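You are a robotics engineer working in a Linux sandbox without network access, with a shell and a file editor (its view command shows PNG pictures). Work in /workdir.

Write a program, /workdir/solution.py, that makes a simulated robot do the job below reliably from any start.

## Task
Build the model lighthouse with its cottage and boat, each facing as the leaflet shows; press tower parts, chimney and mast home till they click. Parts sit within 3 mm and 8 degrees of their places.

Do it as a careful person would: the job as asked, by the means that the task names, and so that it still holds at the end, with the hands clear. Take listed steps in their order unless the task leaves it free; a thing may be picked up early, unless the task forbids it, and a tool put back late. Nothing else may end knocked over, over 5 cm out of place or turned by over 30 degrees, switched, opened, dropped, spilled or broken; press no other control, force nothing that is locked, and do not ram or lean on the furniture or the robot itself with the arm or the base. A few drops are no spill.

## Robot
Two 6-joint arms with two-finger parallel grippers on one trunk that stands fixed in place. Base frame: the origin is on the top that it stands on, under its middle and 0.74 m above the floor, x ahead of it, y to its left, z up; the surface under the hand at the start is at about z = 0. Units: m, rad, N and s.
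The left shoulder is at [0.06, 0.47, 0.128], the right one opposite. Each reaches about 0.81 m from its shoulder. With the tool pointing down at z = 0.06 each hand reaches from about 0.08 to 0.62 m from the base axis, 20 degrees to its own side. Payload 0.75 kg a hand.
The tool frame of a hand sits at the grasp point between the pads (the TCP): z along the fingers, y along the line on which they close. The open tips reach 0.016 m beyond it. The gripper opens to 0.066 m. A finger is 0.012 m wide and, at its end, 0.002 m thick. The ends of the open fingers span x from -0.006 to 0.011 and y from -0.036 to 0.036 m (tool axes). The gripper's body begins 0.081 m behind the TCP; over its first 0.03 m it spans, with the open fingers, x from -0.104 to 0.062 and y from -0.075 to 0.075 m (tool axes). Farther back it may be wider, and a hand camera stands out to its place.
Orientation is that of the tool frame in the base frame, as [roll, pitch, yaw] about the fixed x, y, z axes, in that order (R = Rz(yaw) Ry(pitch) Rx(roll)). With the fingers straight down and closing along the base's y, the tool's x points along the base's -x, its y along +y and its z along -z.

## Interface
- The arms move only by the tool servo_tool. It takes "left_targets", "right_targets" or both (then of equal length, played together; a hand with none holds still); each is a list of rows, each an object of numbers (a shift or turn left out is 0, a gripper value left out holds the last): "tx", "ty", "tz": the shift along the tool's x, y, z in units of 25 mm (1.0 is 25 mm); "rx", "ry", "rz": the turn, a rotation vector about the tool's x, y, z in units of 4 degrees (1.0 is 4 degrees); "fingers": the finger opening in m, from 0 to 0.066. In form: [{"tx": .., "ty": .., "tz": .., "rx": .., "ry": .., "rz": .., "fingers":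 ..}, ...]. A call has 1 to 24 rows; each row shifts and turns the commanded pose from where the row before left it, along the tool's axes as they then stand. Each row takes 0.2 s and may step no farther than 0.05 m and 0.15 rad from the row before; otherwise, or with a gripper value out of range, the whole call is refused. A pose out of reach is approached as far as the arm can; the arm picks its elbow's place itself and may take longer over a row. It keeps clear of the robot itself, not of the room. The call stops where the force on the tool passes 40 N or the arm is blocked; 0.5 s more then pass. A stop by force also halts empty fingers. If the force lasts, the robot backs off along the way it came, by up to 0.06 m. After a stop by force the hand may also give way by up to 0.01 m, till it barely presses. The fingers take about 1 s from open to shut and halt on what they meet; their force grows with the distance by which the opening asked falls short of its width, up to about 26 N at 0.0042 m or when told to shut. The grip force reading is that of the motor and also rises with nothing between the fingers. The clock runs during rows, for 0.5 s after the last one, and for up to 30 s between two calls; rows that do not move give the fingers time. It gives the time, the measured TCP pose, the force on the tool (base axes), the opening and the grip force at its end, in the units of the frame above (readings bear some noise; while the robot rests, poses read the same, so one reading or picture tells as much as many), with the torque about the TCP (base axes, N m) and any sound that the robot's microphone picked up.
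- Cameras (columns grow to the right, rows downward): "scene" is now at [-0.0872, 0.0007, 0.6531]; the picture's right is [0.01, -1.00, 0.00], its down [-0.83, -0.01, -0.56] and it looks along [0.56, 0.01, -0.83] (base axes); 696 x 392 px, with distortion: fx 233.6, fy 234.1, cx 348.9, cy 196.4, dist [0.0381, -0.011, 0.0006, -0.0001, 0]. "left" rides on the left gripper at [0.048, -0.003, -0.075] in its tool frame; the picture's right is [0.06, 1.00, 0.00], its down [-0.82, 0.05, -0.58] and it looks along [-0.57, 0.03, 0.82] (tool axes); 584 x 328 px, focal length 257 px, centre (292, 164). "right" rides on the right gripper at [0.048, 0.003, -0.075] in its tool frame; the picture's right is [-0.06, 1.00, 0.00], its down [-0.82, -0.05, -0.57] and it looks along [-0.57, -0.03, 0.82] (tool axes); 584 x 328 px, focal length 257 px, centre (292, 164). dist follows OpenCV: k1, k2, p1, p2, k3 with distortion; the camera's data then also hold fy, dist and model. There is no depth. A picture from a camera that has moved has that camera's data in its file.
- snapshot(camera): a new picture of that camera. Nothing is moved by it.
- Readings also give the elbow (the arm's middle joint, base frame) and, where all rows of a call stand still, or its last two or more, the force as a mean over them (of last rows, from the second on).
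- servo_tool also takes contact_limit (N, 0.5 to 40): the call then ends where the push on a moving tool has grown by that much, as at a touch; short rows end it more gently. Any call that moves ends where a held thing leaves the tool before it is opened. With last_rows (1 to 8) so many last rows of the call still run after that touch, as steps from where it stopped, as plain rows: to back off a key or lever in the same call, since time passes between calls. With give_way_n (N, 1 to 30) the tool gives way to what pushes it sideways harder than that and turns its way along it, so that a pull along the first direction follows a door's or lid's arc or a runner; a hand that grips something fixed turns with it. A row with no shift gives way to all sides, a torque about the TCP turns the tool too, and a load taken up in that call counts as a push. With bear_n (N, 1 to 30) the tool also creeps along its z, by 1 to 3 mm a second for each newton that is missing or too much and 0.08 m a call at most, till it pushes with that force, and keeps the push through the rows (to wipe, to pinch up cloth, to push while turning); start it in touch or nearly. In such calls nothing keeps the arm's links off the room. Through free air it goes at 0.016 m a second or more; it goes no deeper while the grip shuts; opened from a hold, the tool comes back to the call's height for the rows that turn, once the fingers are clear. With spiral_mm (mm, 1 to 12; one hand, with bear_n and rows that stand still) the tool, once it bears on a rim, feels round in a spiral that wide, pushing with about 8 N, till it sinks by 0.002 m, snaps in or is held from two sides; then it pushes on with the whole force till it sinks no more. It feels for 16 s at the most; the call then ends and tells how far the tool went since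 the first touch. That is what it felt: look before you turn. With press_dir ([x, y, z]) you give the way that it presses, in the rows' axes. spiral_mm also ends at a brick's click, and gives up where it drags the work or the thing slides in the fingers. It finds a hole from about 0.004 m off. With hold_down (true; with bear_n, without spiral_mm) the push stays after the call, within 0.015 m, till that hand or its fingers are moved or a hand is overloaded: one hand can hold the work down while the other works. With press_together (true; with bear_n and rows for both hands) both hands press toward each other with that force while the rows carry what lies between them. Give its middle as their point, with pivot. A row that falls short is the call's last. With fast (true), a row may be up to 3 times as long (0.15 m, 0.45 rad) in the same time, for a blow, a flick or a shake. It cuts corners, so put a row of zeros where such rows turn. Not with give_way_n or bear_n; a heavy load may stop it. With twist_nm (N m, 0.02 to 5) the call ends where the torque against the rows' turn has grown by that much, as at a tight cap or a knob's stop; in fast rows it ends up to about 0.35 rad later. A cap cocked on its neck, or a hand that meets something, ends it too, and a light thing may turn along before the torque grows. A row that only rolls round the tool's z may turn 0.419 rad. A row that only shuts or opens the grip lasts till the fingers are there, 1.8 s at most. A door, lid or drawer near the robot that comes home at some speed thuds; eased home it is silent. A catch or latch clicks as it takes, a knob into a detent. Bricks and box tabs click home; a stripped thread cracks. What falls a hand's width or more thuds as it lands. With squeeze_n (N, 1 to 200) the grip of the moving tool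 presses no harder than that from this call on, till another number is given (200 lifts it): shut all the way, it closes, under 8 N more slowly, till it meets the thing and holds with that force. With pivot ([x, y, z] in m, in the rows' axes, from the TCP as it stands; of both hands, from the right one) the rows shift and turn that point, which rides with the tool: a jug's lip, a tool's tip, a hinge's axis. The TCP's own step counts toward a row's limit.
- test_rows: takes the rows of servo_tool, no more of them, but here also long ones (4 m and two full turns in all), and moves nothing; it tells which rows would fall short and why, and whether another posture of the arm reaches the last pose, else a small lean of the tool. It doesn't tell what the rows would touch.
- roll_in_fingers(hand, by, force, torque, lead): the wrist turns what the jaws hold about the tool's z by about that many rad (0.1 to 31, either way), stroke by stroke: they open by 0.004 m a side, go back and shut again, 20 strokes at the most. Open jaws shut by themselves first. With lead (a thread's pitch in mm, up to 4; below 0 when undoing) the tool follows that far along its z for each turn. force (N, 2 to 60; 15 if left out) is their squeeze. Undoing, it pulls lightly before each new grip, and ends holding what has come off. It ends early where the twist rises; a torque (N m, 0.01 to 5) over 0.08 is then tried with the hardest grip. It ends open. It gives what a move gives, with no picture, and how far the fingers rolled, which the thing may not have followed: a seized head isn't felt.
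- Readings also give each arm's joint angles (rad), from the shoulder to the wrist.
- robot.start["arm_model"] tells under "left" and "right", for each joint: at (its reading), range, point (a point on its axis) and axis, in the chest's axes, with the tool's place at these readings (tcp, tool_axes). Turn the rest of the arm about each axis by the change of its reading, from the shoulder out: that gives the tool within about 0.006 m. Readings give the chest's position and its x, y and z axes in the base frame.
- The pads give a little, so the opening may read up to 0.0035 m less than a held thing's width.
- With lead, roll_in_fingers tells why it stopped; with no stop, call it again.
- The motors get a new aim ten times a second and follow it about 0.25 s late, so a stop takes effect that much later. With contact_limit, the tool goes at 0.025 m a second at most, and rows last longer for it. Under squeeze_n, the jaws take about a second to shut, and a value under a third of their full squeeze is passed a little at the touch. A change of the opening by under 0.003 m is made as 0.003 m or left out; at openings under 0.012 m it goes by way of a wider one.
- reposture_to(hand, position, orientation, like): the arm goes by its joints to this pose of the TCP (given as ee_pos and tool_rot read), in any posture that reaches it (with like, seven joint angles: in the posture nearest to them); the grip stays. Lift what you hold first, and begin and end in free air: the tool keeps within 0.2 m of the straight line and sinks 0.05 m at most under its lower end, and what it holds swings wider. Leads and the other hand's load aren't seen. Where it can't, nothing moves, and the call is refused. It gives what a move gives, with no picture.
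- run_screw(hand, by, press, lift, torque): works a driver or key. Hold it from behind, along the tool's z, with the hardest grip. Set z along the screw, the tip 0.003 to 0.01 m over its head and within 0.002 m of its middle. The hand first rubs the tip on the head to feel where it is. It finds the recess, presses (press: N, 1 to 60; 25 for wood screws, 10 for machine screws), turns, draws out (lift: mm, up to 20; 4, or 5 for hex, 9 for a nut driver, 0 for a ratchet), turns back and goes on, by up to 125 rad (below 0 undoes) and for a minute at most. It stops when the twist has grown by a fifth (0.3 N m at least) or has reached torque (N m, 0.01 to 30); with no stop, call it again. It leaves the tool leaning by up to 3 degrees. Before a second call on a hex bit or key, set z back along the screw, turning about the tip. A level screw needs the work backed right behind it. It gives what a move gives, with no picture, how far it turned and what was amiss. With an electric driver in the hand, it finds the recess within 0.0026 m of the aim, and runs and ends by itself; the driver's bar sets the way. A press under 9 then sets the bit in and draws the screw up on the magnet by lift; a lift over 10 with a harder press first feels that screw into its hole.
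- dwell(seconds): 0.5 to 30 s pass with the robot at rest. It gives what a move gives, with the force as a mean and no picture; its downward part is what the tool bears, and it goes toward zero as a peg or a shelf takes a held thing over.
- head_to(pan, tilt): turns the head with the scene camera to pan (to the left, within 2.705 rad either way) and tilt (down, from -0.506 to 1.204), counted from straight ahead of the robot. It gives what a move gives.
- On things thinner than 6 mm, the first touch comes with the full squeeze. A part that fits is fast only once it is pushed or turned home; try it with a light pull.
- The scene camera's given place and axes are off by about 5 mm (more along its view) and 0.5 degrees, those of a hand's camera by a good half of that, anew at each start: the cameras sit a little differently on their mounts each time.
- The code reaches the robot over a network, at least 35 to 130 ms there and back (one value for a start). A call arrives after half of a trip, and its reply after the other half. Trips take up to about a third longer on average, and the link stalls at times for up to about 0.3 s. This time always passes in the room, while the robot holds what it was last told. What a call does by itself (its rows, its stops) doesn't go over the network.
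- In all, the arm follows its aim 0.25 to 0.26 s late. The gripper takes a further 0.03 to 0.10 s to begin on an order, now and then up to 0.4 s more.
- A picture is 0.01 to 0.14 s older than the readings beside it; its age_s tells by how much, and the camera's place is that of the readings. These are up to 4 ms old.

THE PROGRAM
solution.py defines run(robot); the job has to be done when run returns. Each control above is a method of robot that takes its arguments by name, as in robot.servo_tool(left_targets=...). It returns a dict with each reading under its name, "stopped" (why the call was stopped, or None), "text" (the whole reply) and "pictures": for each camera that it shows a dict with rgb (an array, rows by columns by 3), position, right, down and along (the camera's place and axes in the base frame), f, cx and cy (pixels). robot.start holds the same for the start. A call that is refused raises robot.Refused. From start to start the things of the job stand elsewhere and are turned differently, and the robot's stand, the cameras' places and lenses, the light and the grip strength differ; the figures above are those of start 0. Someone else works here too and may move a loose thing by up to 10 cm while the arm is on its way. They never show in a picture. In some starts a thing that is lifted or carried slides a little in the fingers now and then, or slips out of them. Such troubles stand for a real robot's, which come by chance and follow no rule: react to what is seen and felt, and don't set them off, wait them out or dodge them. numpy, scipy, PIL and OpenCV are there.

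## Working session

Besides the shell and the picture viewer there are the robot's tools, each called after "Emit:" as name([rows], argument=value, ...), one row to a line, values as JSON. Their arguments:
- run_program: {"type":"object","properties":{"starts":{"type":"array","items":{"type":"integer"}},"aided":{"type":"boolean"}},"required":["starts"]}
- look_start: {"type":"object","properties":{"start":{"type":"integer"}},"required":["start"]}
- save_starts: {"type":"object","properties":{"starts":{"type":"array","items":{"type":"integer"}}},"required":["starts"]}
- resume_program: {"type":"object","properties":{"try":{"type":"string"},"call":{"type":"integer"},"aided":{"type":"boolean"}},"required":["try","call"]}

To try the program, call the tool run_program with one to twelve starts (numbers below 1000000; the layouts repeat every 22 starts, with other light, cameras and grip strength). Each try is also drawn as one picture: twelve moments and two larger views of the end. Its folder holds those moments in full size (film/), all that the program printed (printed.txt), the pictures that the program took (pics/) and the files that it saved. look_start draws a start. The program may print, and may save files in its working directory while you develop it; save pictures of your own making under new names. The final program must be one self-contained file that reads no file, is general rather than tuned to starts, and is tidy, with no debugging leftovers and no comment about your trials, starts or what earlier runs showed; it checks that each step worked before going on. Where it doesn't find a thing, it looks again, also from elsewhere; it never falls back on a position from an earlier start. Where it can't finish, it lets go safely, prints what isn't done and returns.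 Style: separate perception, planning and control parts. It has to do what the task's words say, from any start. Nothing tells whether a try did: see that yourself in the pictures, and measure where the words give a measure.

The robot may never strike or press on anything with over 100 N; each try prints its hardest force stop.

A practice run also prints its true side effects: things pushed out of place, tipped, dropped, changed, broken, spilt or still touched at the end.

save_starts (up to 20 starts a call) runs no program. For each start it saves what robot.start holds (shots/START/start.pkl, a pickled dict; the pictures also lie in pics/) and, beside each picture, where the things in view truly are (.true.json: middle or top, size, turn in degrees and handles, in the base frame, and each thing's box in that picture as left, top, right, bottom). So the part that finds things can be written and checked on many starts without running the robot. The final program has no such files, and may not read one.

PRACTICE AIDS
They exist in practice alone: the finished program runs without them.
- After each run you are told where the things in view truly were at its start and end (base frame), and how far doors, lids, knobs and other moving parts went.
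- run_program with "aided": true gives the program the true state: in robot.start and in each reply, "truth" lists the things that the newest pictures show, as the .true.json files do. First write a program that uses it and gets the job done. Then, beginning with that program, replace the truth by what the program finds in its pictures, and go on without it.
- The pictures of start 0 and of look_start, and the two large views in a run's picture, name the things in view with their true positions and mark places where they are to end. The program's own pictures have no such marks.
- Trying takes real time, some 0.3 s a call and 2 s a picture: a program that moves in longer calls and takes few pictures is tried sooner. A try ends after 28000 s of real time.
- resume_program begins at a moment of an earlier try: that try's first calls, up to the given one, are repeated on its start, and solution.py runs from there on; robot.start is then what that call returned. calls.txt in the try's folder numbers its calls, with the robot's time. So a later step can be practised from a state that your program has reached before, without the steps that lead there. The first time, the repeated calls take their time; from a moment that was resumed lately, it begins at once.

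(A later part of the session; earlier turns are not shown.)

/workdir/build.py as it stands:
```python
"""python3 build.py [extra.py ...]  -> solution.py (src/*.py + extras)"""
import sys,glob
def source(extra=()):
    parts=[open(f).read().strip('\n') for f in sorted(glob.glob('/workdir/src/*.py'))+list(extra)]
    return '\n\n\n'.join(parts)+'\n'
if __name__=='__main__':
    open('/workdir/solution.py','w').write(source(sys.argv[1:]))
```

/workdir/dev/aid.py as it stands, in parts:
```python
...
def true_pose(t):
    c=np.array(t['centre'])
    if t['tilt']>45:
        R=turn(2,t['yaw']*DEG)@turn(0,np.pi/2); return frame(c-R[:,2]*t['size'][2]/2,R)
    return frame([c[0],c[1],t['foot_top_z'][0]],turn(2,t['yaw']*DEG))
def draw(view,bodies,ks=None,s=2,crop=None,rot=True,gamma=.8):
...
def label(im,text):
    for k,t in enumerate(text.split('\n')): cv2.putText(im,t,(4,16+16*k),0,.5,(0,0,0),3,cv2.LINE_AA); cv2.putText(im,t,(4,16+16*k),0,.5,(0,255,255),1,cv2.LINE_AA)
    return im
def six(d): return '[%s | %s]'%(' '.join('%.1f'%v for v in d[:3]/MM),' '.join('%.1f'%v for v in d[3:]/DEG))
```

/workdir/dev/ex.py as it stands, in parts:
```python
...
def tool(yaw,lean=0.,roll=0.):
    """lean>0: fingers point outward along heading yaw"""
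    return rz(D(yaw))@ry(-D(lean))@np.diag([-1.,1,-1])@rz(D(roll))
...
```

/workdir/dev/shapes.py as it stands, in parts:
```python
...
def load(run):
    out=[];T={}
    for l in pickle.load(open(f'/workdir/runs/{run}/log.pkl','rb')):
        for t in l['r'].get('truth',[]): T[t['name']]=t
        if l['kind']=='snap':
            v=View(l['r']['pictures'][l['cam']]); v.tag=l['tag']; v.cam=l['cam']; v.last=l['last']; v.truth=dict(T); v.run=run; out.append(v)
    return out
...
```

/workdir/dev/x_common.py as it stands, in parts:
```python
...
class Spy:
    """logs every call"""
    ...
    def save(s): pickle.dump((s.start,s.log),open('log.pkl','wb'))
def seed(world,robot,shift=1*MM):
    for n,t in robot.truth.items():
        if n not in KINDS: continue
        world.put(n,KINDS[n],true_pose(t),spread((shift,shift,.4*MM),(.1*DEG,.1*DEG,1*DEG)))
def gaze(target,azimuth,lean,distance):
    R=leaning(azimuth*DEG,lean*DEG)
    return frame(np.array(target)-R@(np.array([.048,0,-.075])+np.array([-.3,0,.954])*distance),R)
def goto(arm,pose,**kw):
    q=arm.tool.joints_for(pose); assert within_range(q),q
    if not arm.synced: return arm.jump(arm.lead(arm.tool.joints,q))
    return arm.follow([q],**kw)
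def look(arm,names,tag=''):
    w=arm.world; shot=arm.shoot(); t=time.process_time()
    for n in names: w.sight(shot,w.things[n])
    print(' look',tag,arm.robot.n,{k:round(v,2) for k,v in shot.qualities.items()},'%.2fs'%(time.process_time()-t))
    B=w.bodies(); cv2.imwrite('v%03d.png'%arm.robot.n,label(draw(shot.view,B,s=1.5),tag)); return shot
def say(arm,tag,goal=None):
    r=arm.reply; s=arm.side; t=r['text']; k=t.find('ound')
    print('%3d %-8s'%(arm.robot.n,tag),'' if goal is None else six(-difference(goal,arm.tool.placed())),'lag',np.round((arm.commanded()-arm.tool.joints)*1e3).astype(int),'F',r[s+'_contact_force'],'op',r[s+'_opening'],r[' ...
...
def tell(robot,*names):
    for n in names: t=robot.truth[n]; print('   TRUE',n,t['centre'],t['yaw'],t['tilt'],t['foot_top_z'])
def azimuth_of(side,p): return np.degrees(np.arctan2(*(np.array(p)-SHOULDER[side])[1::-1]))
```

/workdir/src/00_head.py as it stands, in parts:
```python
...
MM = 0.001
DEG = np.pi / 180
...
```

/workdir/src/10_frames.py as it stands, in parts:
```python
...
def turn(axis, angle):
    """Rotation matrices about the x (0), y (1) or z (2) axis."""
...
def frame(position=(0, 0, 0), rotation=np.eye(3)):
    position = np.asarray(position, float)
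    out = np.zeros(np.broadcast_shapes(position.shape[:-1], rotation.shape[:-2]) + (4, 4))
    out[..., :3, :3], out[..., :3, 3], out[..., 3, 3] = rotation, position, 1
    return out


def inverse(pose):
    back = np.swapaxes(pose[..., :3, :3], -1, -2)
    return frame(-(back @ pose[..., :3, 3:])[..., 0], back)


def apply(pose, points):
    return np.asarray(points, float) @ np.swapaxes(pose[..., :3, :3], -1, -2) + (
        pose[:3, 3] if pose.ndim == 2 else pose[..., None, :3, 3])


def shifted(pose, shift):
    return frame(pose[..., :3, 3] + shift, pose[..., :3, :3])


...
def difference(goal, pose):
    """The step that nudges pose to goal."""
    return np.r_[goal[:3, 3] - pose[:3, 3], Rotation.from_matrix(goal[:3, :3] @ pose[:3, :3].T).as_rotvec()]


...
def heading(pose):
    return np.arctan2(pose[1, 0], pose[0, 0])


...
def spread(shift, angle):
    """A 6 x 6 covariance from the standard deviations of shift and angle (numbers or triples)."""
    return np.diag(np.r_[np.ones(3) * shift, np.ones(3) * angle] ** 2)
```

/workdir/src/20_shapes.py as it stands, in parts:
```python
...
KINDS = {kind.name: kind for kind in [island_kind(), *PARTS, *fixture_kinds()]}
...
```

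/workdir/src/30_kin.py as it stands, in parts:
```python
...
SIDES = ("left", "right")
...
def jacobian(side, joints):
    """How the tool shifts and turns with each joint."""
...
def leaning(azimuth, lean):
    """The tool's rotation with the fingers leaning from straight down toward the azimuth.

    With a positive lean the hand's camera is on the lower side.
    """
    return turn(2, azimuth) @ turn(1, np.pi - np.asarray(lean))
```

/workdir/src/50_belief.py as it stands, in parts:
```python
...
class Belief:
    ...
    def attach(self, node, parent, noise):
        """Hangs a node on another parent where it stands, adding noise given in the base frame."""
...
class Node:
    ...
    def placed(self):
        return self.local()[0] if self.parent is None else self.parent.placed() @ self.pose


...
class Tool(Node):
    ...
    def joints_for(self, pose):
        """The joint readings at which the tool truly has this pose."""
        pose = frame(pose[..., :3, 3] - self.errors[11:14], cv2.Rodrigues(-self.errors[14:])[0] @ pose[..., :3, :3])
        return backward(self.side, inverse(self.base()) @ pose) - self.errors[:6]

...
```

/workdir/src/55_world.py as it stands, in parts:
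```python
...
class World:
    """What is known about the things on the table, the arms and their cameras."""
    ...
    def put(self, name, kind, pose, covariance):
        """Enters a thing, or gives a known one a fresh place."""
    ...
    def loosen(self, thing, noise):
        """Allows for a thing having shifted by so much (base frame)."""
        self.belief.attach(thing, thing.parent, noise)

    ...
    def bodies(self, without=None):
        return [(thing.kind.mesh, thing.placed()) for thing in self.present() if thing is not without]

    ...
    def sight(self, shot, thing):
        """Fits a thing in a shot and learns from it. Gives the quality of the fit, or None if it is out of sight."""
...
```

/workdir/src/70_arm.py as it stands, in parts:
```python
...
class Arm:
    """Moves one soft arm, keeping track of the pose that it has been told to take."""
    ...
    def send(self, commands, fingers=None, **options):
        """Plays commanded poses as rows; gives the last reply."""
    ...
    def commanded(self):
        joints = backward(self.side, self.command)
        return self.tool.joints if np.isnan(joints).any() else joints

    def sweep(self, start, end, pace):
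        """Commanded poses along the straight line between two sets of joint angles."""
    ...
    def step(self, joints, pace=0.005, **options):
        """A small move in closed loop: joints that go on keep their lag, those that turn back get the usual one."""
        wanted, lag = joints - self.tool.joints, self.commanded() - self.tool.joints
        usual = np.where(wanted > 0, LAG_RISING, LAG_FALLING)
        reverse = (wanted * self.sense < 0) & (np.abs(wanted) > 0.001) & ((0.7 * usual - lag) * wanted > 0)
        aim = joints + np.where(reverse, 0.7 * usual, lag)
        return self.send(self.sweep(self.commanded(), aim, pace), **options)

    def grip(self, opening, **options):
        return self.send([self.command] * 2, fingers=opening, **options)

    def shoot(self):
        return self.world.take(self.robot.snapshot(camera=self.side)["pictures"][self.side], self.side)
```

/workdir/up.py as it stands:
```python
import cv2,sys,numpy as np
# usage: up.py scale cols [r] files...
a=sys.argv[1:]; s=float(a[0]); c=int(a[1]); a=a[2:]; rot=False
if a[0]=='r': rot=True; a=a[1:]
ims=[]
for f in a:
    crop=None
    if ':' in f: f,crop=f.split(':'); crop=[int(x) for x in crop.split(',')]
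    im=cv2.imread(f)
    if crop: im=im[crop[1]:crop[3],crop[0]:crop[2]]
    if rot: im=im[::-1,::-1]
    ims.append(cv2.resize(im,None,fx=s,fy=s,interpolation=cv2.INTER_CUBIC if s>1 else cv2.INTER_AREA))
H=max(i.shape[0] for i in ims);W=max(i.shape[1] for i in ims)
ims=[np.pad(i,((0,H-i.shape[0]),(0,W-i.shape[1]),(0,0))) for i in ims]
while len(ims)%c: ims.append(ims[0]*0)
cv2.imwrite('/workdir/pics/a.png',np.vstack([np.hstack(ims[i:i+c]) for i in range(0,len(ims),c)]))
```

```bash
cd /workdir && head -90 runs/011_start0/printed.txt | cut -c1-260; ls runs/011_start0
```

```text
 look  3 {'island': 0.85, 'dome': 0.84, 'wide white ring': 0.74, 'cottage': 0.82} 0.84s
[2.7 -6.5 0.2 | 0.0 0.0 0.0] [-0.744 -0.386  0.075  4.903  0.492 -0.26 ]
 look  5 {'island': 0.83, 'cottage': 0.8} 0.23s
[0.2 -9.3 -0.3 | 0.0 0.0 0.0] [-1.329  0.271 -0.521  5.97   0.68  -1.403]
 look  7 {'island': 0.87, 'foot': 0.83, 'wide red ring': 0.8, 'dome': 0.82, 'narrow red ring': 0.82, 'wide white ring': 0.77, 'gallery': 0.75, 'narrow white ring': 0.78} 0.24s
[1.1 -8.1 -0.8 | 0.0 0.0 0.0] [-1.415  0.109 -0.375  6.02   0.733 -1.559]
 look  9 {'island': 0.83, 'foot': 0.81, 'wide red ring': 0.84, 'dome': 0.87, 'narrow red ring': 0.83, 'wide white ring': 0.8, 'narrow white ring': 0.75} 0.10s
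[0.5 -7.8 -0.9 | 0.0 0.0 0.0] [-1.427  0.114 -0.511  5.879  0.794 -1.575]
 10 over      lag [  8   6 -18 -19  -7  26] F [-2.1, -2.7, 2.2] op 0.066  
 look over 11 {'foot': 0.7} 0.19s
 12 near     [-3.1 -2.1 -5.3 | -0.3 0.4 -0.3] lag [ 3  0 -6  0 -3 -5] F [0.3, 0.6, 4.4] op 0.066  
 look near 13 {'foot': 0.84} 0.19s
 14 down     [-0.3 0.0 0.0 | -0.1 0.4 0.1] lag [ -2  -1  -1  -5 -14   2] F [-0.9, -0.3, 3.9] op 0.066  
 15 down     [0.9 0.3 0.0 | 0.4 -0.4 -0.2] lag [-1 -2 -4 -3 -2  0] F [0.4, 1.2, 4.9] op 0.066  
 16 settle   [0.5 -0.6 -0.7 | -0.2 -0.1 0.3] lag [ 1 -3 -4  0  1 -1] F [1.0, 1.4, 4.3] op 0.066  
 17 shut     [0.3 -0.9 -1.1 | -0.3 -0.1 0.9] lag [  3  -4  -6 -11   2  19] F [-2.1, -1.3, 4.9] op 0.0556  
time: 20.2
left_ee_pos: [0.356, 0.3606, 0.2832]
left_tool_rot: [-3.14, 0.541, 2.615]
left_contact_force: [6.7, -2.2, 4.5]
left_mean force: [6.77, -2.21, 4.67]
left_wrist_torque: [0.13, 0.15, 0.02]
left_opening: 0.066
left_finger_force: 0.0
left_joint angles: [0.271, -0.471, 0.0, 1.934, 0.143, 1.157, -0.279]
left_elbow: [-0.0201, 0.4922, 0.4218]
right_ee_pos: [0.4365, -0.2197, 0.0279]
right_tool_rot: [-3.058, 0.499, -2.533]
right_contact_force: [-2.1, -1.3, 4.9]
right_mean force: [-1.34, -0.46, 5.17]
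right_wrist_torque: [-0.16, -0.26, 0.01]
right_opening: 0.0556
right_finger_force: 25.9
right_joint angles: [0.628, 0.257, 0.0, 2.047, -0.269, 0.354, 0.269]
right_elbow: [0.168, -0.3921, 0.4031]
right joints allow a turn about the tool's z of: [2.793, -3.316]
chest position: [0.0, 0.0001, 0.1282]
chest axes: [[1.0, 0.0, 0.0001], [0.0, 1.0, -0.0001], [-0.0001, 0.0001, 1.0]]
head pan, tilt: [0.01, 0.981]
 look held 18 {'foot': 0.8} 0.20s
   TRUE foot [0.441, -0.231, 0.028] 76.0 0 [0.004, 0.052]
 19 lift      lag [0 0 0 0 0 0] F [-0.7, -1.4, -0.4] op 0.0 stopped in row 6 (right hand): the held thing left the tool; the commanded pose is now the measured one 
 look lifted 20 {'foot': 0.1} 0.17s
   TRUE foot [0.444, -0.229, 0.028] 74.0 0 [0.004, 0.052]
 look above 22 {'island': 0.82, 'foot': 0.06} 0.25s
 23 hover    [-2.5 -2.0 -9.2 | 0.3 1.2 -0.7] lag [  0  -3 -10  -5   3   7] F [0.3, 0.6, 3.5] op 0.0  
 look hover 24 {'island': 0.77, 'foot': 0.06} 0.23s
   TRUE foot [0.444, -0.229, 0.028] 74.0 0 [0.004, 0.052]
   TRUE island [0.52, -0.01, 0.02] 90.0 0 [0.0, 0.04]
 25 down     [-0.5 -2.7 -5.7 | -1.1 0.2 0.3] lag [  3  -9 -14   4  -3  -5] F [-8.3, -7.4, 1.3] op 0.0  
 26 down     [-2.7 -0.4 -3.0 | -0.2 0.7 -0.3] lag [  1 -10   1   5  -8   0] F [1.2, 1.3, 3.7] op 0.0  
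 27 settle   [-0.7 -0.0 -1.9 | -0.4 -0.0 0.5] lag [ -4 -27 -11  -6  -8   1] F [-0.5, -0.1, -2.8] op 0.0  
 28 settle   [0.3 -1.0 -1.7 | -0.2 -0.2 -0.2] lag [ -4 -27 -16   4  -2  -2] F [3.1, 3.7, -2.6] op 0.0  
 29 settle   [-0.7 -0.2 -1.6 | 0.0 0.1 -0.1] lag [ -5 -28 -21   7  10 -11] F [2.6, 1.7, -5.1] op 0.0  
 30 settle   [-0.4 0.1 1.0 | -0.1 0.3 -0.1] lag [ -5 -29 -14   6  -1 -12] F [-0.5, -0.8, -5.8] op 0.0  
 look close 31 {'island': 0.75, 'foot': 0.06} 0.22s
   TRUE foot [0.444, -0.229, 0.028] 74.0 0 [0.004, 0.052]
   EST [ 0.502 -0.076  0.044] [ 0.502 -0.076  0.03 ]
 32 settle   [-1.2 -1.1 -6.1 | -0.5 0.7 0.2] lag [ -5  -7   5   5 -10  -9] F [2.0, 0.7, 8.0] op 0.0  
 33 settle   [1.2 0.3 -3.8 | -0.0 0.1 -0.1] lag [  4 -34  -7  -8  -6   7] F [-0.4, -1.3, -4.9] op 0.0  
 34 settle   [-2.1 -2.9 -5.9 | -0.6 0.6 -0.3] lag [  4 -36  -6  -4   6   2] F [11.0, 9.7, -4.4] op 0.0  
 35 settle   [-2.2 -0.2 -2.8 | -0.2 0.7 0.1] lag [  4 -39 -11  -1  -2  -3] F [2.2, 2.3, -5.9] op 0.0  
 36 settle   [0.7 0.9 0.6 | 0.1 -0.1 -0.0] lag [  4 -41  -6  -7  -6   6] F [4.6, 4.0, -5.0] op 0.0  
 37 push     [1.2 1.7 13.3 | 0.3 -0.4 -0.1] lag [  3 -37  -5  -5  -5   4] F [7.5, 6.3, -3.1] op 0.0  
 38 push     [2.0 2.3 13.9 | 0.5 -0.6 -0.1] lag [  3 -34   0  -6  -8   5] F [8.6, 7.0, -1.3] op 0.0  
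 39 push     [3.0 3.0 14.6 | 0.9 -1.0 -0.2] lag [  3 -31   2  -6  -5   5] F [7.3, 6.5, 0.0] op 0.0  
 40 push     [2.8 3.1 13.3 | 0.9 -1.0 -0.2] lag [  3 -28   2  -8  -6   6] F [8.5, 6.6, 0.2] op 0.0  
 41 push     [2.7 3.4 13.3 | 1.0 -1.0 -0.2] lag [  2 -25   4  -8 -10   6] F [7.4, 7.0, 0.8] op 0.0  
 42 push     [2.7 3.2 12.0 | 1.0 -1.2 -0.2] lag [  2 -22   3  -6  -9   4] F [6.1, 5.2, 1.4] op 0.0  
 43 push     [2.4 2.6 9.6 | 1.1 -1.3 -0.2] lag [  2 -19  -3  -6  -4   5] F [5.6, 5.2, 1.9] op 0.0  
 44 push     [3.0 3.3 10.0 | 1.3 -1.6 -0.3] lag [  1 -15  -2  -4  -2   2] F [2.8, 2.8, 3.2] op 0.0  
 45 push     [3.1 3.2 9.1 | 1.4 -1.8 -0.2] lag [  2 -12  -4  -6  -1   6] F [0.0, 0.7, 2.7] op 0.0  
 46 push     [3.6 3.6 9.5 | 1.6 -1.9 -0.2] lag [ 2 -8 -1 -8 -3  8] F [1.7, 0.1, 5.0] op 0.0  
 47 push     [3.6 3.7 8.2 | 1.6 -1.9 -0.2] lag [ 2 -7  1 -9 -7  9] F [1.0, 0.4, 4.2] op 0.0  
 48 push     [3.7 3.4 5.8 | 1.6 -2.0 -0.3] lag [ 2 -6  0 -6 -5  7] F [0.3, 1.2, 4.8] op 0.0  
 look in 49 {'island': 0.8} 0.19s
   TRUE foot [0.444, -0.229, 0.028] 74.0 0 [0.004, 0.052]
   TRUE island [0.52, -0.01, 0.02] 90.0 0 [0.0, 0.04]
 50 open     [2.5 5.2 4.5 | 1.4 -2.2 -0.1] lag [-3 -8 -1  3 -2  0] F [-2.4, -1.9, 2.3] op 0.066  
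 look after 52 {'island': 0.89, 'foot': 0.14} 0.20s
   TRUE foot [0.444, -0.229, 0.028] 74.0 0 [0.004, 0.052]
   TRUE island [0.52, -0.01, 0.02] 90.0 0 [0.0, 0.04]
 53 over      lag [ -1 -21  -8   0   0  -1] F [8.4, 2.1, -2.0] op 0.066  
 look over 54 {'wide red ring': 0.79} 0.16s
 55 near     [-3.5 -0.1 -6.2 | 0.0 0.6 0.1] lag [ 4 -2 -6  3  0 -3] F [1.2, -0.1, 4.6] op 0.066  
 look near 56 {'wide red ring': 0.06} 0.21s
 57 down     [-0.1 -0.8 -2.0 | -0.3 0.7 -0.2] lag [  4  -8   1  -1 -14   1] F [-2.8, -2.0, 3.8] op 0.066  
 58 down     [1.1 0.0 2.4 | 0.1 -0.5 -0.1] lag [  4  -4   1  13  -8 -14] F [0.7, -0.3, 4.9] op 0.066  
 59 settle   [-0.4 0.8 0.4 | -0.1 -0.1 0.2] lag [  2  -2  -1  14  -7 -14] F [-0.1, 0.5, 3.4] op 0.066  
 60 settle   [-1.7 0.4 -2.5 | 0.3 0.8 0.1] lag [-1 -6 -8 -9 -3  7] F [-8.3, -1.3, 2.1] op 0.066  
calls.txt
film
film.png
log.pkl
pics
printed.txt
solution.py
v003.png
v005.png
v007.png
v009.png
v011.png
v013.png
v018.png
v020.png
v022.png
v024.png
v031.png
v049.png
v052.png
v054.png
v056.png
v065.png
v067.png
v069.png
v071.png
v079.png
v092.png
v095.png
```

```bash
cd /workdir && python3 up.py 1 2 runs/011_start0/v013.png runs/011_start0/v018.png runs/011_start0/v020.png runs/011_start0/v056.png; python3 - <<'E'
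import pickle
s,log=pickle.load(open('/workdir/runs/011_start0/log.pkl','rb'))
for i in (16,18): print(log[i][1], log[i][2]['text'][:300], log[i][2]['time'], log[i][2]['right_ee_pos'])
E
```

```text
{'right_targets': [{'tx': 0.0, 'ty': 0.0, 'tz': 0.0, 'rx': 0.0, 'ry': 0.0, 'rz': 0.0, 'fingers': 0.0}, {'tx': 0.0, 'ty': 0.0, 'tz': 0.0, 'rx': 0.0, 'ry': 0.0, 'rz': 0.0}]} time: 20.2
left_ee_pos: [0.356, 0.3606, 0.2832]
left_tool_rot: [-3.14, 0.541, 2.615]
left_contact_force: [6.7, -2.2, 4.5]
left_mean force: [6.77, -2.21, 4.67]
left_wrist_torque: [0.13, 0.15, 0.02]
left_opening: 0.066
left_finger_force: 0.0
left_joint angles: [0.271, -0.471, 0.0, 1.934, 0.143, 1.157, 20.2 [0.4365, -0.2197, 0.0279]
{'right_targets': [{'tx': -0.4395522496597981, 'ty': -0.09620861050704033, 'tz': -0.5537303364665203, 'rx': 0.11046361888870182, 'ry': -0.07943395830068178, 'rz': 0.020451403169631954}, {'tx': -0.41587478814110623, 'ty': -0.09172722457966742, 'tz': -0.5780849729537302, 'rx': 0.08966725349961148, 'ry': -0.07450392610058838, 'rz': 0.02266855529340253}, {'tx': -0.3909490130510662, 'ty': -0.08676790347893037, 'tz': -0.601668311890195, 'rx': 0.06888910599967328, 'ry': -0.07013542900337294, 'rz': 0.023296698699498318}, {'tx': -0.3648233614837393, 'ty': -0.08131433998289861, 'tz': -0.6243974709263417, 'rx': 0.04824337730790983, 'ry': -0.06634944560077302, 'rz': 0.022353013804110696}, {'tx': -0.33754999464778335, 'ty': -0.07535121472934225, 'tz': -0.646190317150695, 'rx': 0.02784408944652864, 'ry': -0.06316002368060554, 'rz': 0.019861576384816584}, {'tx': -0.3091848138734177, 'ty': -0.06886425333088475, 'tz': -0.6669657668979612, 'rx': 0.0078043776813898815, 'ry': -0.060574254821758496, 'rz': 0.015853233300671486}, {'tx': -0.27978746585610503, 'ty': -0.06184029418456083, 'tz': -0.6866440965963668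, 'rx': -0.011764212145159502, 'ry': -0.0585923000543782, 'rz': 0.010365450042532509}]} time: 22.8
left_ee_pos: [0.3565, 0.3604, 0.2835]
left_tool_rot: [3.142, 0.543, 2.614]
left_contact_force: [3.8, -1.8, 4.1]
left_wrist_torque: [0.14, 0.24, -0.02]
left_opening: 0.066
left_finger_force: 0.0
left_joint angles: [0.271, -0.471, 0.0, 1.934, 0.143, 1.154, -0.281]
left_elbow: [-0.0201, 0.49 22.8 [0.4414, -0.2206, 0.1169]
```

View /workdir/pics/a.png

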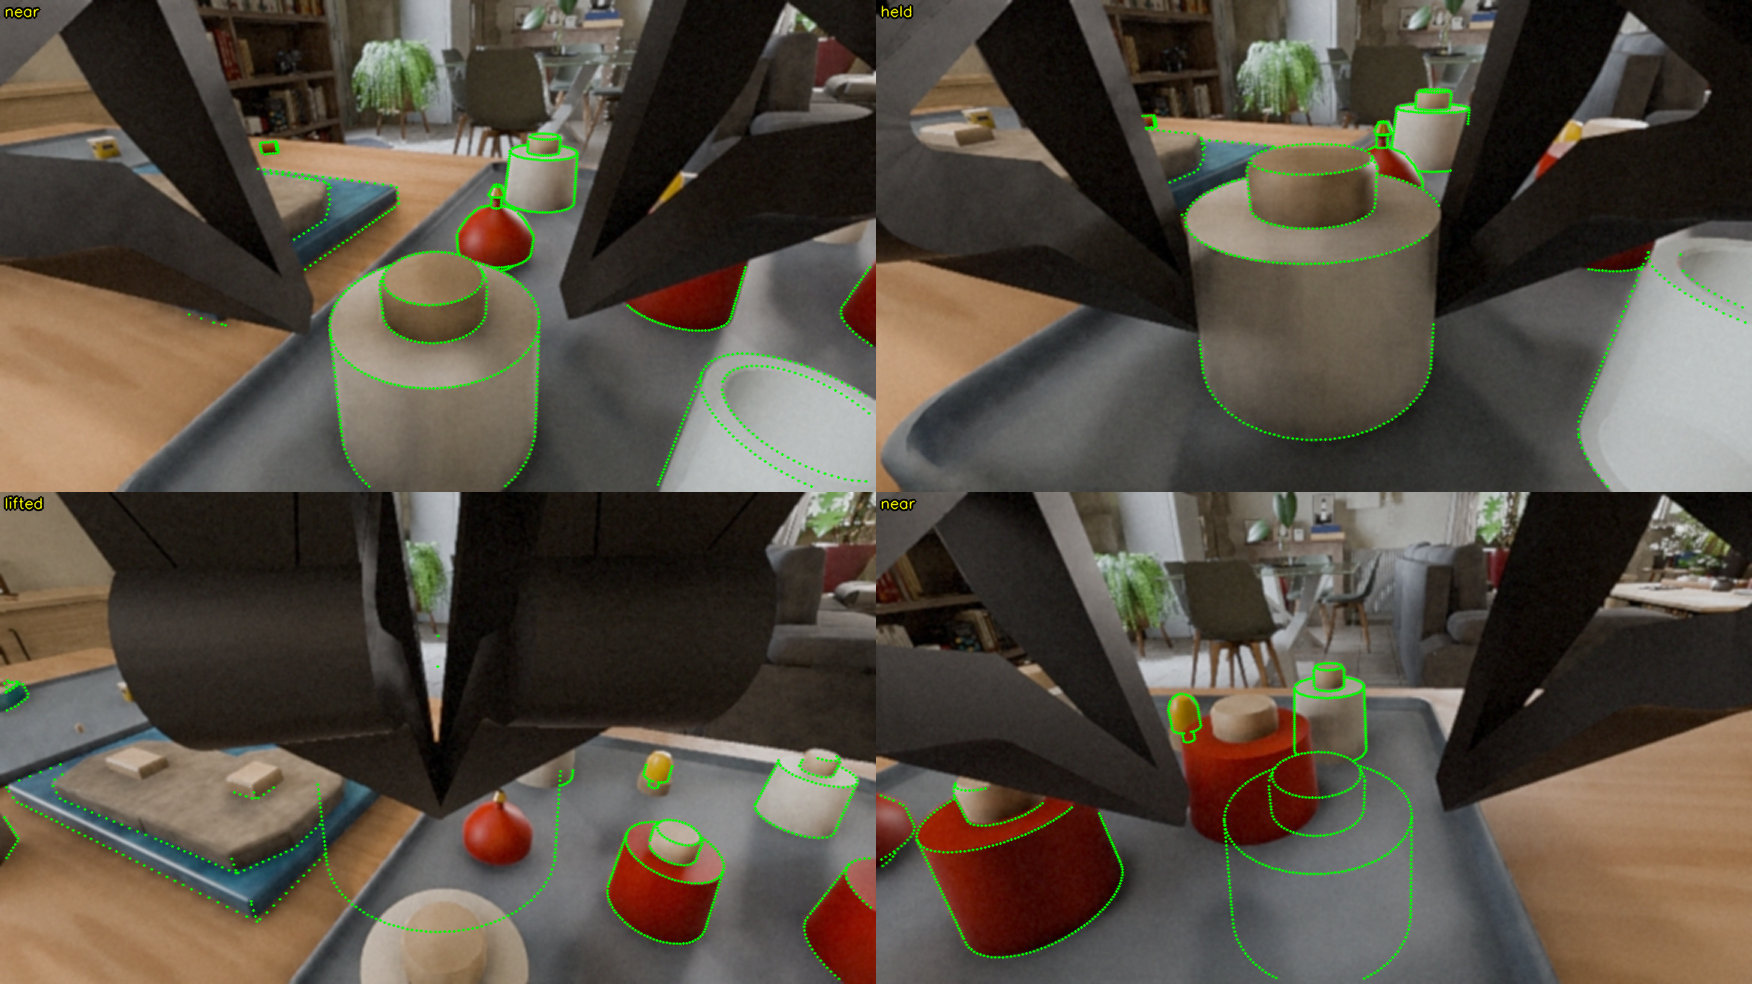

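```bash
cd /workdir && cat >> dev/x_common.py <<'E'
def warmup(robot,side='right'):
    w=World(robot.start); seed(w,robot); A={s:Arm(robot,w,s) for s in SIDES}; R=A[side]; s=1 if side=='right' else -1
    goto(A['left' if s>0 else 'right'],frame([.36,.36*s,.3],leaning(-30*s*DEG,30*DEG)))
    I=w.things['island'].placed()[:3,3]
    for az,lean,dist,t in((45,30,.3,I+(0,-.02*s,.02)),(70,45,.25,I+(0,-.04*s,.02)),(10,25,.3,(.5,-.25*s,.02)),(40,25,.27,(.5,-.25*s,.02))):
        goto(R,gaze(t,az*s,lean,dist)); seed_new(w,robot); look(R,list(w.things),quiet=True)
    return w,A
def seed_new(w,robot):
    for n,t in robot.truth.items():
        if n in KINDS and n not in w.things: reseed(w,robot,n)
def reseed(w,robot,n): return w.put(n,KINDS[n],true_pose(robot.truth[n]),spread((2*MM,2*MM,.4*MM),(.1*DEG,.1*DEG,1*DEG)))
def look(arm,names,tag='',quiet=False):
    w=arm.world; shot=arm.shoot(); t=time.process_time()
    for n in dict.fromkeys(names): w.sight(shot,w.things[n])
    if not quiet:
        print(' look',tag,arm.robot.n,{k:round(v,2) for k,v in shot.qualities.items()})
        cv2.imwrite('v%03d.png'%arm.robot.n,label(draw(shot.view,w.bodies(),s=1.5),tag))
    return shot
def pick(R,name,azimuth,lean,grip=0,lift=.1):
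    w,robot=R.world,R.robot
    for attempt in range(4):
        part=w.things[name]; _,width,contact,bite=part.kind.grips[grip]
        grasp=lambda: frame(apply(part.placed(),np.array(contact)*MM)-leaning(azimuth(part),lean*DEG)[:,2]*(16-bite)*MM,leaning(azimuth(part),lean*DEG))
        if R.world.openings[R.side]<.06: R.grip(.066)
        goto(R,shifted(grasp(),[0,0,.09])); look(R,[name],quiet=True)
        goto(R,shifted(grasp(),[0,0,.04]),pace=.015)
        if look(R,[name],quiet=True).qualities.get(name,0)<.4: print('moved'); goto(R,shifted(grasp(),[0,0,.1])); reseed(w,robot,name); continue
        for h in (.018,.005,.001): R.step(R.tool.joints_for(shifted(grasp(),[0,0,h])))
        say(R,'down',grasp()); R.grip(0); say(R,'shut',grasp())
        w.belief.attach(part,R.tool,spread(1.5*MM,2*DEG)); look(R,[name],'held'); print('   in hand',six(difference(part.pose,np.eye(4))))
        goto(R,shifted(R.tool.placed(),[0,0,.02]),pace=.008); say(R,'lift')
        if not R.reply['stopped']: goto(R,shifted(R.tool.placed(),[0,0,lift]),pace=.02); say(R,'lift')
        w.loosen(part,spread(1*MM,2*DEG)); look(R,[name],'lifted'); print('   in hand',six(difference(part.pose,np.eye(4)))); tell(robot,name)
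        if w.openings[R.side]>width*MM*.7: return part
        reseed(w,robot,name)
    raise Trouble
E
cat > dev/x1.py <<'E'
def run(robot):
    robot=Spy(robot)
    try: job(robot)
    finally: robot.save()
def job(robot):
    w,A=warmup(robot); R=A['right']
    for name,lean in (('foot',28),('wide red ring',30),('wide white ring',32)):
        kind=KINDS[name]; on=w.things[kind.on]
        seat=lambda: on.placed()@frame(np.array(kind.seat)*MM)
        az=azimuth_of('right',seat()[:3,3])*DEG
        part=pick(R,name,lambda part: az+heading(part.placed())-heading(seat()) if not kind.round else azimuth_of('right',part.placed()[:3,3])*DEG,lean,lift=seat()[2,3]+.04)
        spin=0 if not kind.round else az-heading(R.tool.placed()@frame(rotation=turn(2,np.pi)))+heading(part.placed())-heading(seat())
        target=lambda h: shifted(seat()@frame(rotation=turn(2,spin)),[0,0,h])@inverse(part.pose)
        goto(R,target(.06)); w.loosen(part,spread(1*MM,2*DEG)); look(R,['island',name,on.name],'above')
        goto(R,target(.035),pace=.01); say(R,'hover',target(.035)); look(R,['island',name,on.name],'hover'); tell(robot,name,on.name); print('   EST',part.placed()[:3,3],seat()[:3,3])
        for h in (.026,.02,.016,.013,.011): R.step(R.tool.joints_for(target(h))); say(R,'down',target(h))
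        J=jacobian('right',R.tool.joints)
        for k in range(16):
            R.send(R.sweep(R.commanded(),R.commanded()+np.linalg.solve(J,[0,0,-.0025,0,0,0]),.002)); say(R,'push',target(0))
            if 'lick' in R.reply['text']: print(R.reply['text'][-300:], R.reply.keys()); break
        look(R,['island'],'in'); tell(robot,name,'island')
        R.grip(.066); say(R,'open',target(0)); w.belief.attach(part,on,spread(.5*MM,.5*DEG))
        goto(R,shifted(R.tool.placed(),[0,0,.1]),pace=.02); look(R,['island',name],'after'); tell(robot,name,'island')
E
python3 build.py dev/x_common.py dev/x1.py
```

```text
(no output)
```

Emit:
run_program(starts=[0], aided=true)

```text
start 0: the program ran to its end; ended at 137 s after 132 calls; force stops 2, the hardest at 48 N; side effects: none; picture: runs/012_start0/film.png
truly, at the start (base frame, m): model island middle [0.52, -0.01, 0.02], turned 90.0 degrees; model beacon middle [0.637, -0.3, 0.02], turned 91.0 degrees; model cottage middle [0.396, 0.059, 0.018], turned -36.0 degrees; cottage roof middle [0.422, 0.295, 0.023], turned -12.0 degrees; model fishing boat middle [0.528, 0.366, 0.018], turned -128.0 degrees; wheelhouse middle [0.603, 0.241, 0.014], turned -98.0 degrees; tower foot middle [0.441, -0.23, 0.028], turned 76.0 degrees; wide red tower ring middle [0.538, -0.384, 0.026], turned 91.0 degrees; wide white tower ring middle [0.631, -0.223, 0.026], turned 91.0 degrees; narrow red tower ring middle [0.532, -0.299, 0.026], turned 91.0 degrees; narrow white tower ring middle [0.638, -0.378, 0.026], turned 91.0 degrees; tower gallery middle [0.438, -0.385, 0.015], turned 91.0 degrees; lantern glass middle [0.437, -0.305, 0.023], turned 91.0 degrees; lantern dome middle [0.536, -0.219, 0.024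], turned 91.0 degrees; model chimney middle [0.684, 0.086, 0.007], turned -141.0 degrees; model mast middle [0.627, 0.204, 0.036], turned 89.0 degrees
truly, at the end (base frame, m): model island middle [0.524, -0.008, 0.02], turned 91.0 degrees; model beacon middle [0.637, -0.3, 0.02], turned 91.0 degrees; model cottage middle [0.396, 0.059, 0.018], turned -36.0 degrees; cottage roof middle [0.422, 0.295, 0.023], turned -12.0 degrees; model fishing boat middle [0.528, 0.366, 0.018], turned -128.0 degrees; wheelhouse middle [0.603, 0.241, 0.014], turned -98.0 degrees; tower foot middle [0.506, -0.074, 0.054], turned 89.0 degrees; wide red tower ring middle [0.506, -0.074, 0.09], turned 120.0 degrees; wide white tower ring middle [0.506, -0.074, 0.124], turned 114.0 degrees; narrow red tower ring middle [0.532, -0.299, 0.026], turned 91.0 degrees; narrow white tower ring middle [0.638, -0.378, 0.026], turned 91.0 degrees; tower gallery middle [0.438, -0.385, 0.015], turned 91.0 degrees; lantern glass middle [0.437, -0.305, 0.023], turned 91.0 degrees; lantern dome middle [0.536, -0.219, 0.024], turned 91.0 degrees; model chimney middle [0.684, 0.086, 0.007], turned -141.0 degrees; model mast middle [0.627, 0.204, 0.036], turned 89.0 degrees
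nd): the force on the tool passed its limit at 48 N (the readings are from after the stop); the commanded pose is now the measured one 
112 down     [0.0 3.0 22.3 | 2.1 -1.2 -0.3] lag [ -5  34   5  -8   1 -14] F [-5.7, -4.8, 14.9] op 0.0452  
113 push     [0.1 3.0 33.3 | 2.1 -1.2 -0.3] lag [ -5  36  10 -10  -6 -12] F [-6.7, -3.9, 17.5] op 0.0452  
114 push     [0.1 3.0 33.3 | 2.1 -1.2 -0.3] lag [ -4  39  14 -16 -13  -5] F [-8.1, -6.8, 19.0] op 0.0452  
115 push     [0.6 3.4 33.2 | 2.2 -1.4 -0.4] lag [ -5  41  19 -12 -16  -9] F [-10.9, -9.7, 21.4] op 0.0452  
116 push     [1.4 3.6 32.9 | 2.6 -1.7 -0.4] lag [ -4  44  17 -15  -9  -8] F [-10.9, -10.1, 23.7] op 0.0452  
117 push     [1.7 3.7 32.9 | 2.7 -1.8 -0.6] lag [ -4  47  20 -13 -12 -11] F [-11.0, -9.9, 26.8] op 0.0452  
118 push     [1.8 3.7 32.9 | 2.9 -2.0 -0.6] lag [ -4  52  18 -13  -9 -12] F [-9.6, -6.8, 26.9] op 0.0452  
119 push     [2.1 3.8 32.9 | 3.1 -2.2 -0.7] lag [ -4  55  19 -13  -8 -12] F [-12.7, -11.2, 28.5] op 0.0452  
120 push     [2.8 4.3 32.9 | 3.4 -2.5 -0.7] lag [ -4  58  20 -13  -5 -12] F [-13.2, -12.5, 30.5] op 0.0452  
121 push     [3.1 4.4 32.8 | 3.5 -2.7 -0.8] lag [ -4  60  23 -14  -7 -11] F [-12.0, -11.0, 32.8] op 0.0452  
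122 push     [3.2 4.4 32.7 | 3.7 -2.8 -0.9] lag [ -5  64  24 -11  -8 -16] F [-13.2, -11.3, 35.1] op 0.0452  
123 push     [3.6 5.0 32.9 | 3.9 -3.0 -1.0] lag [0 0 0 0 0 0] F [-1.8, -1.5, 0.6] op 0.0452 stopped in row 2 (right hand): the force on the tool passed its limit at 48 N (the readings are from after the stop); the commanded pose is now the measured one 
124 push     [3.6 5.0 32.9 | 3.9 -3.0 -1.0] lag [ 0  3  4 -1 -7  2] F [-2.1, -1.8, 2.8] op 0.0452  
125 push     [3.7 4.9 33.0 | 4.0 -3.0 -1.0] lag [  0   6   7  -3 -11   3] F [-1.1, 0.2, 2.7] op 0.0452  
126 push     [3.6 4.9 33.0 | 4.2 -3.2 -1.0] lag [  0  10   7  -2 -11   2] F [1.6, 1.7, 8.7] op 0.0452  
127 push     [3.7 4.9 33.0 | 4.3 -3.3 -1.1] lag [  0  14   8  -1 -13   0] F [0.2, 0.6, 11.0] op 0.0452  
128 push     [3.6 4.8 33.0 | 4.4 -3.5 -1.2] lag [  0  18   9  -1 -15   0] F [-2.6, -0.8, 11.7] op 0.0452  
 look in 129 {'island': 0.77}
   TRUE wide white ring [0.507, -0.074, 0.124] 114.0 0 [0.102, 0.146]
   TRUE island [0.524, -0.008, 0.02] 91.0 0 [0.0, 0.04]
130 open     [3.4 3.7 28.0 | 4.3 -3.2 -1.3] lag [ 2 12  4 -1 -6  0] F [-0.9, -0.2, 4.2] op 0.066  
 look after 132 {}
   TRUE wide white ring [0.506, -0.074, 0.124] 114.0 0 [0.102, 0.146]
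   TRUE island [0.524, -0.008, 0.02] 91.0 0 [0.0, 0.04]
```

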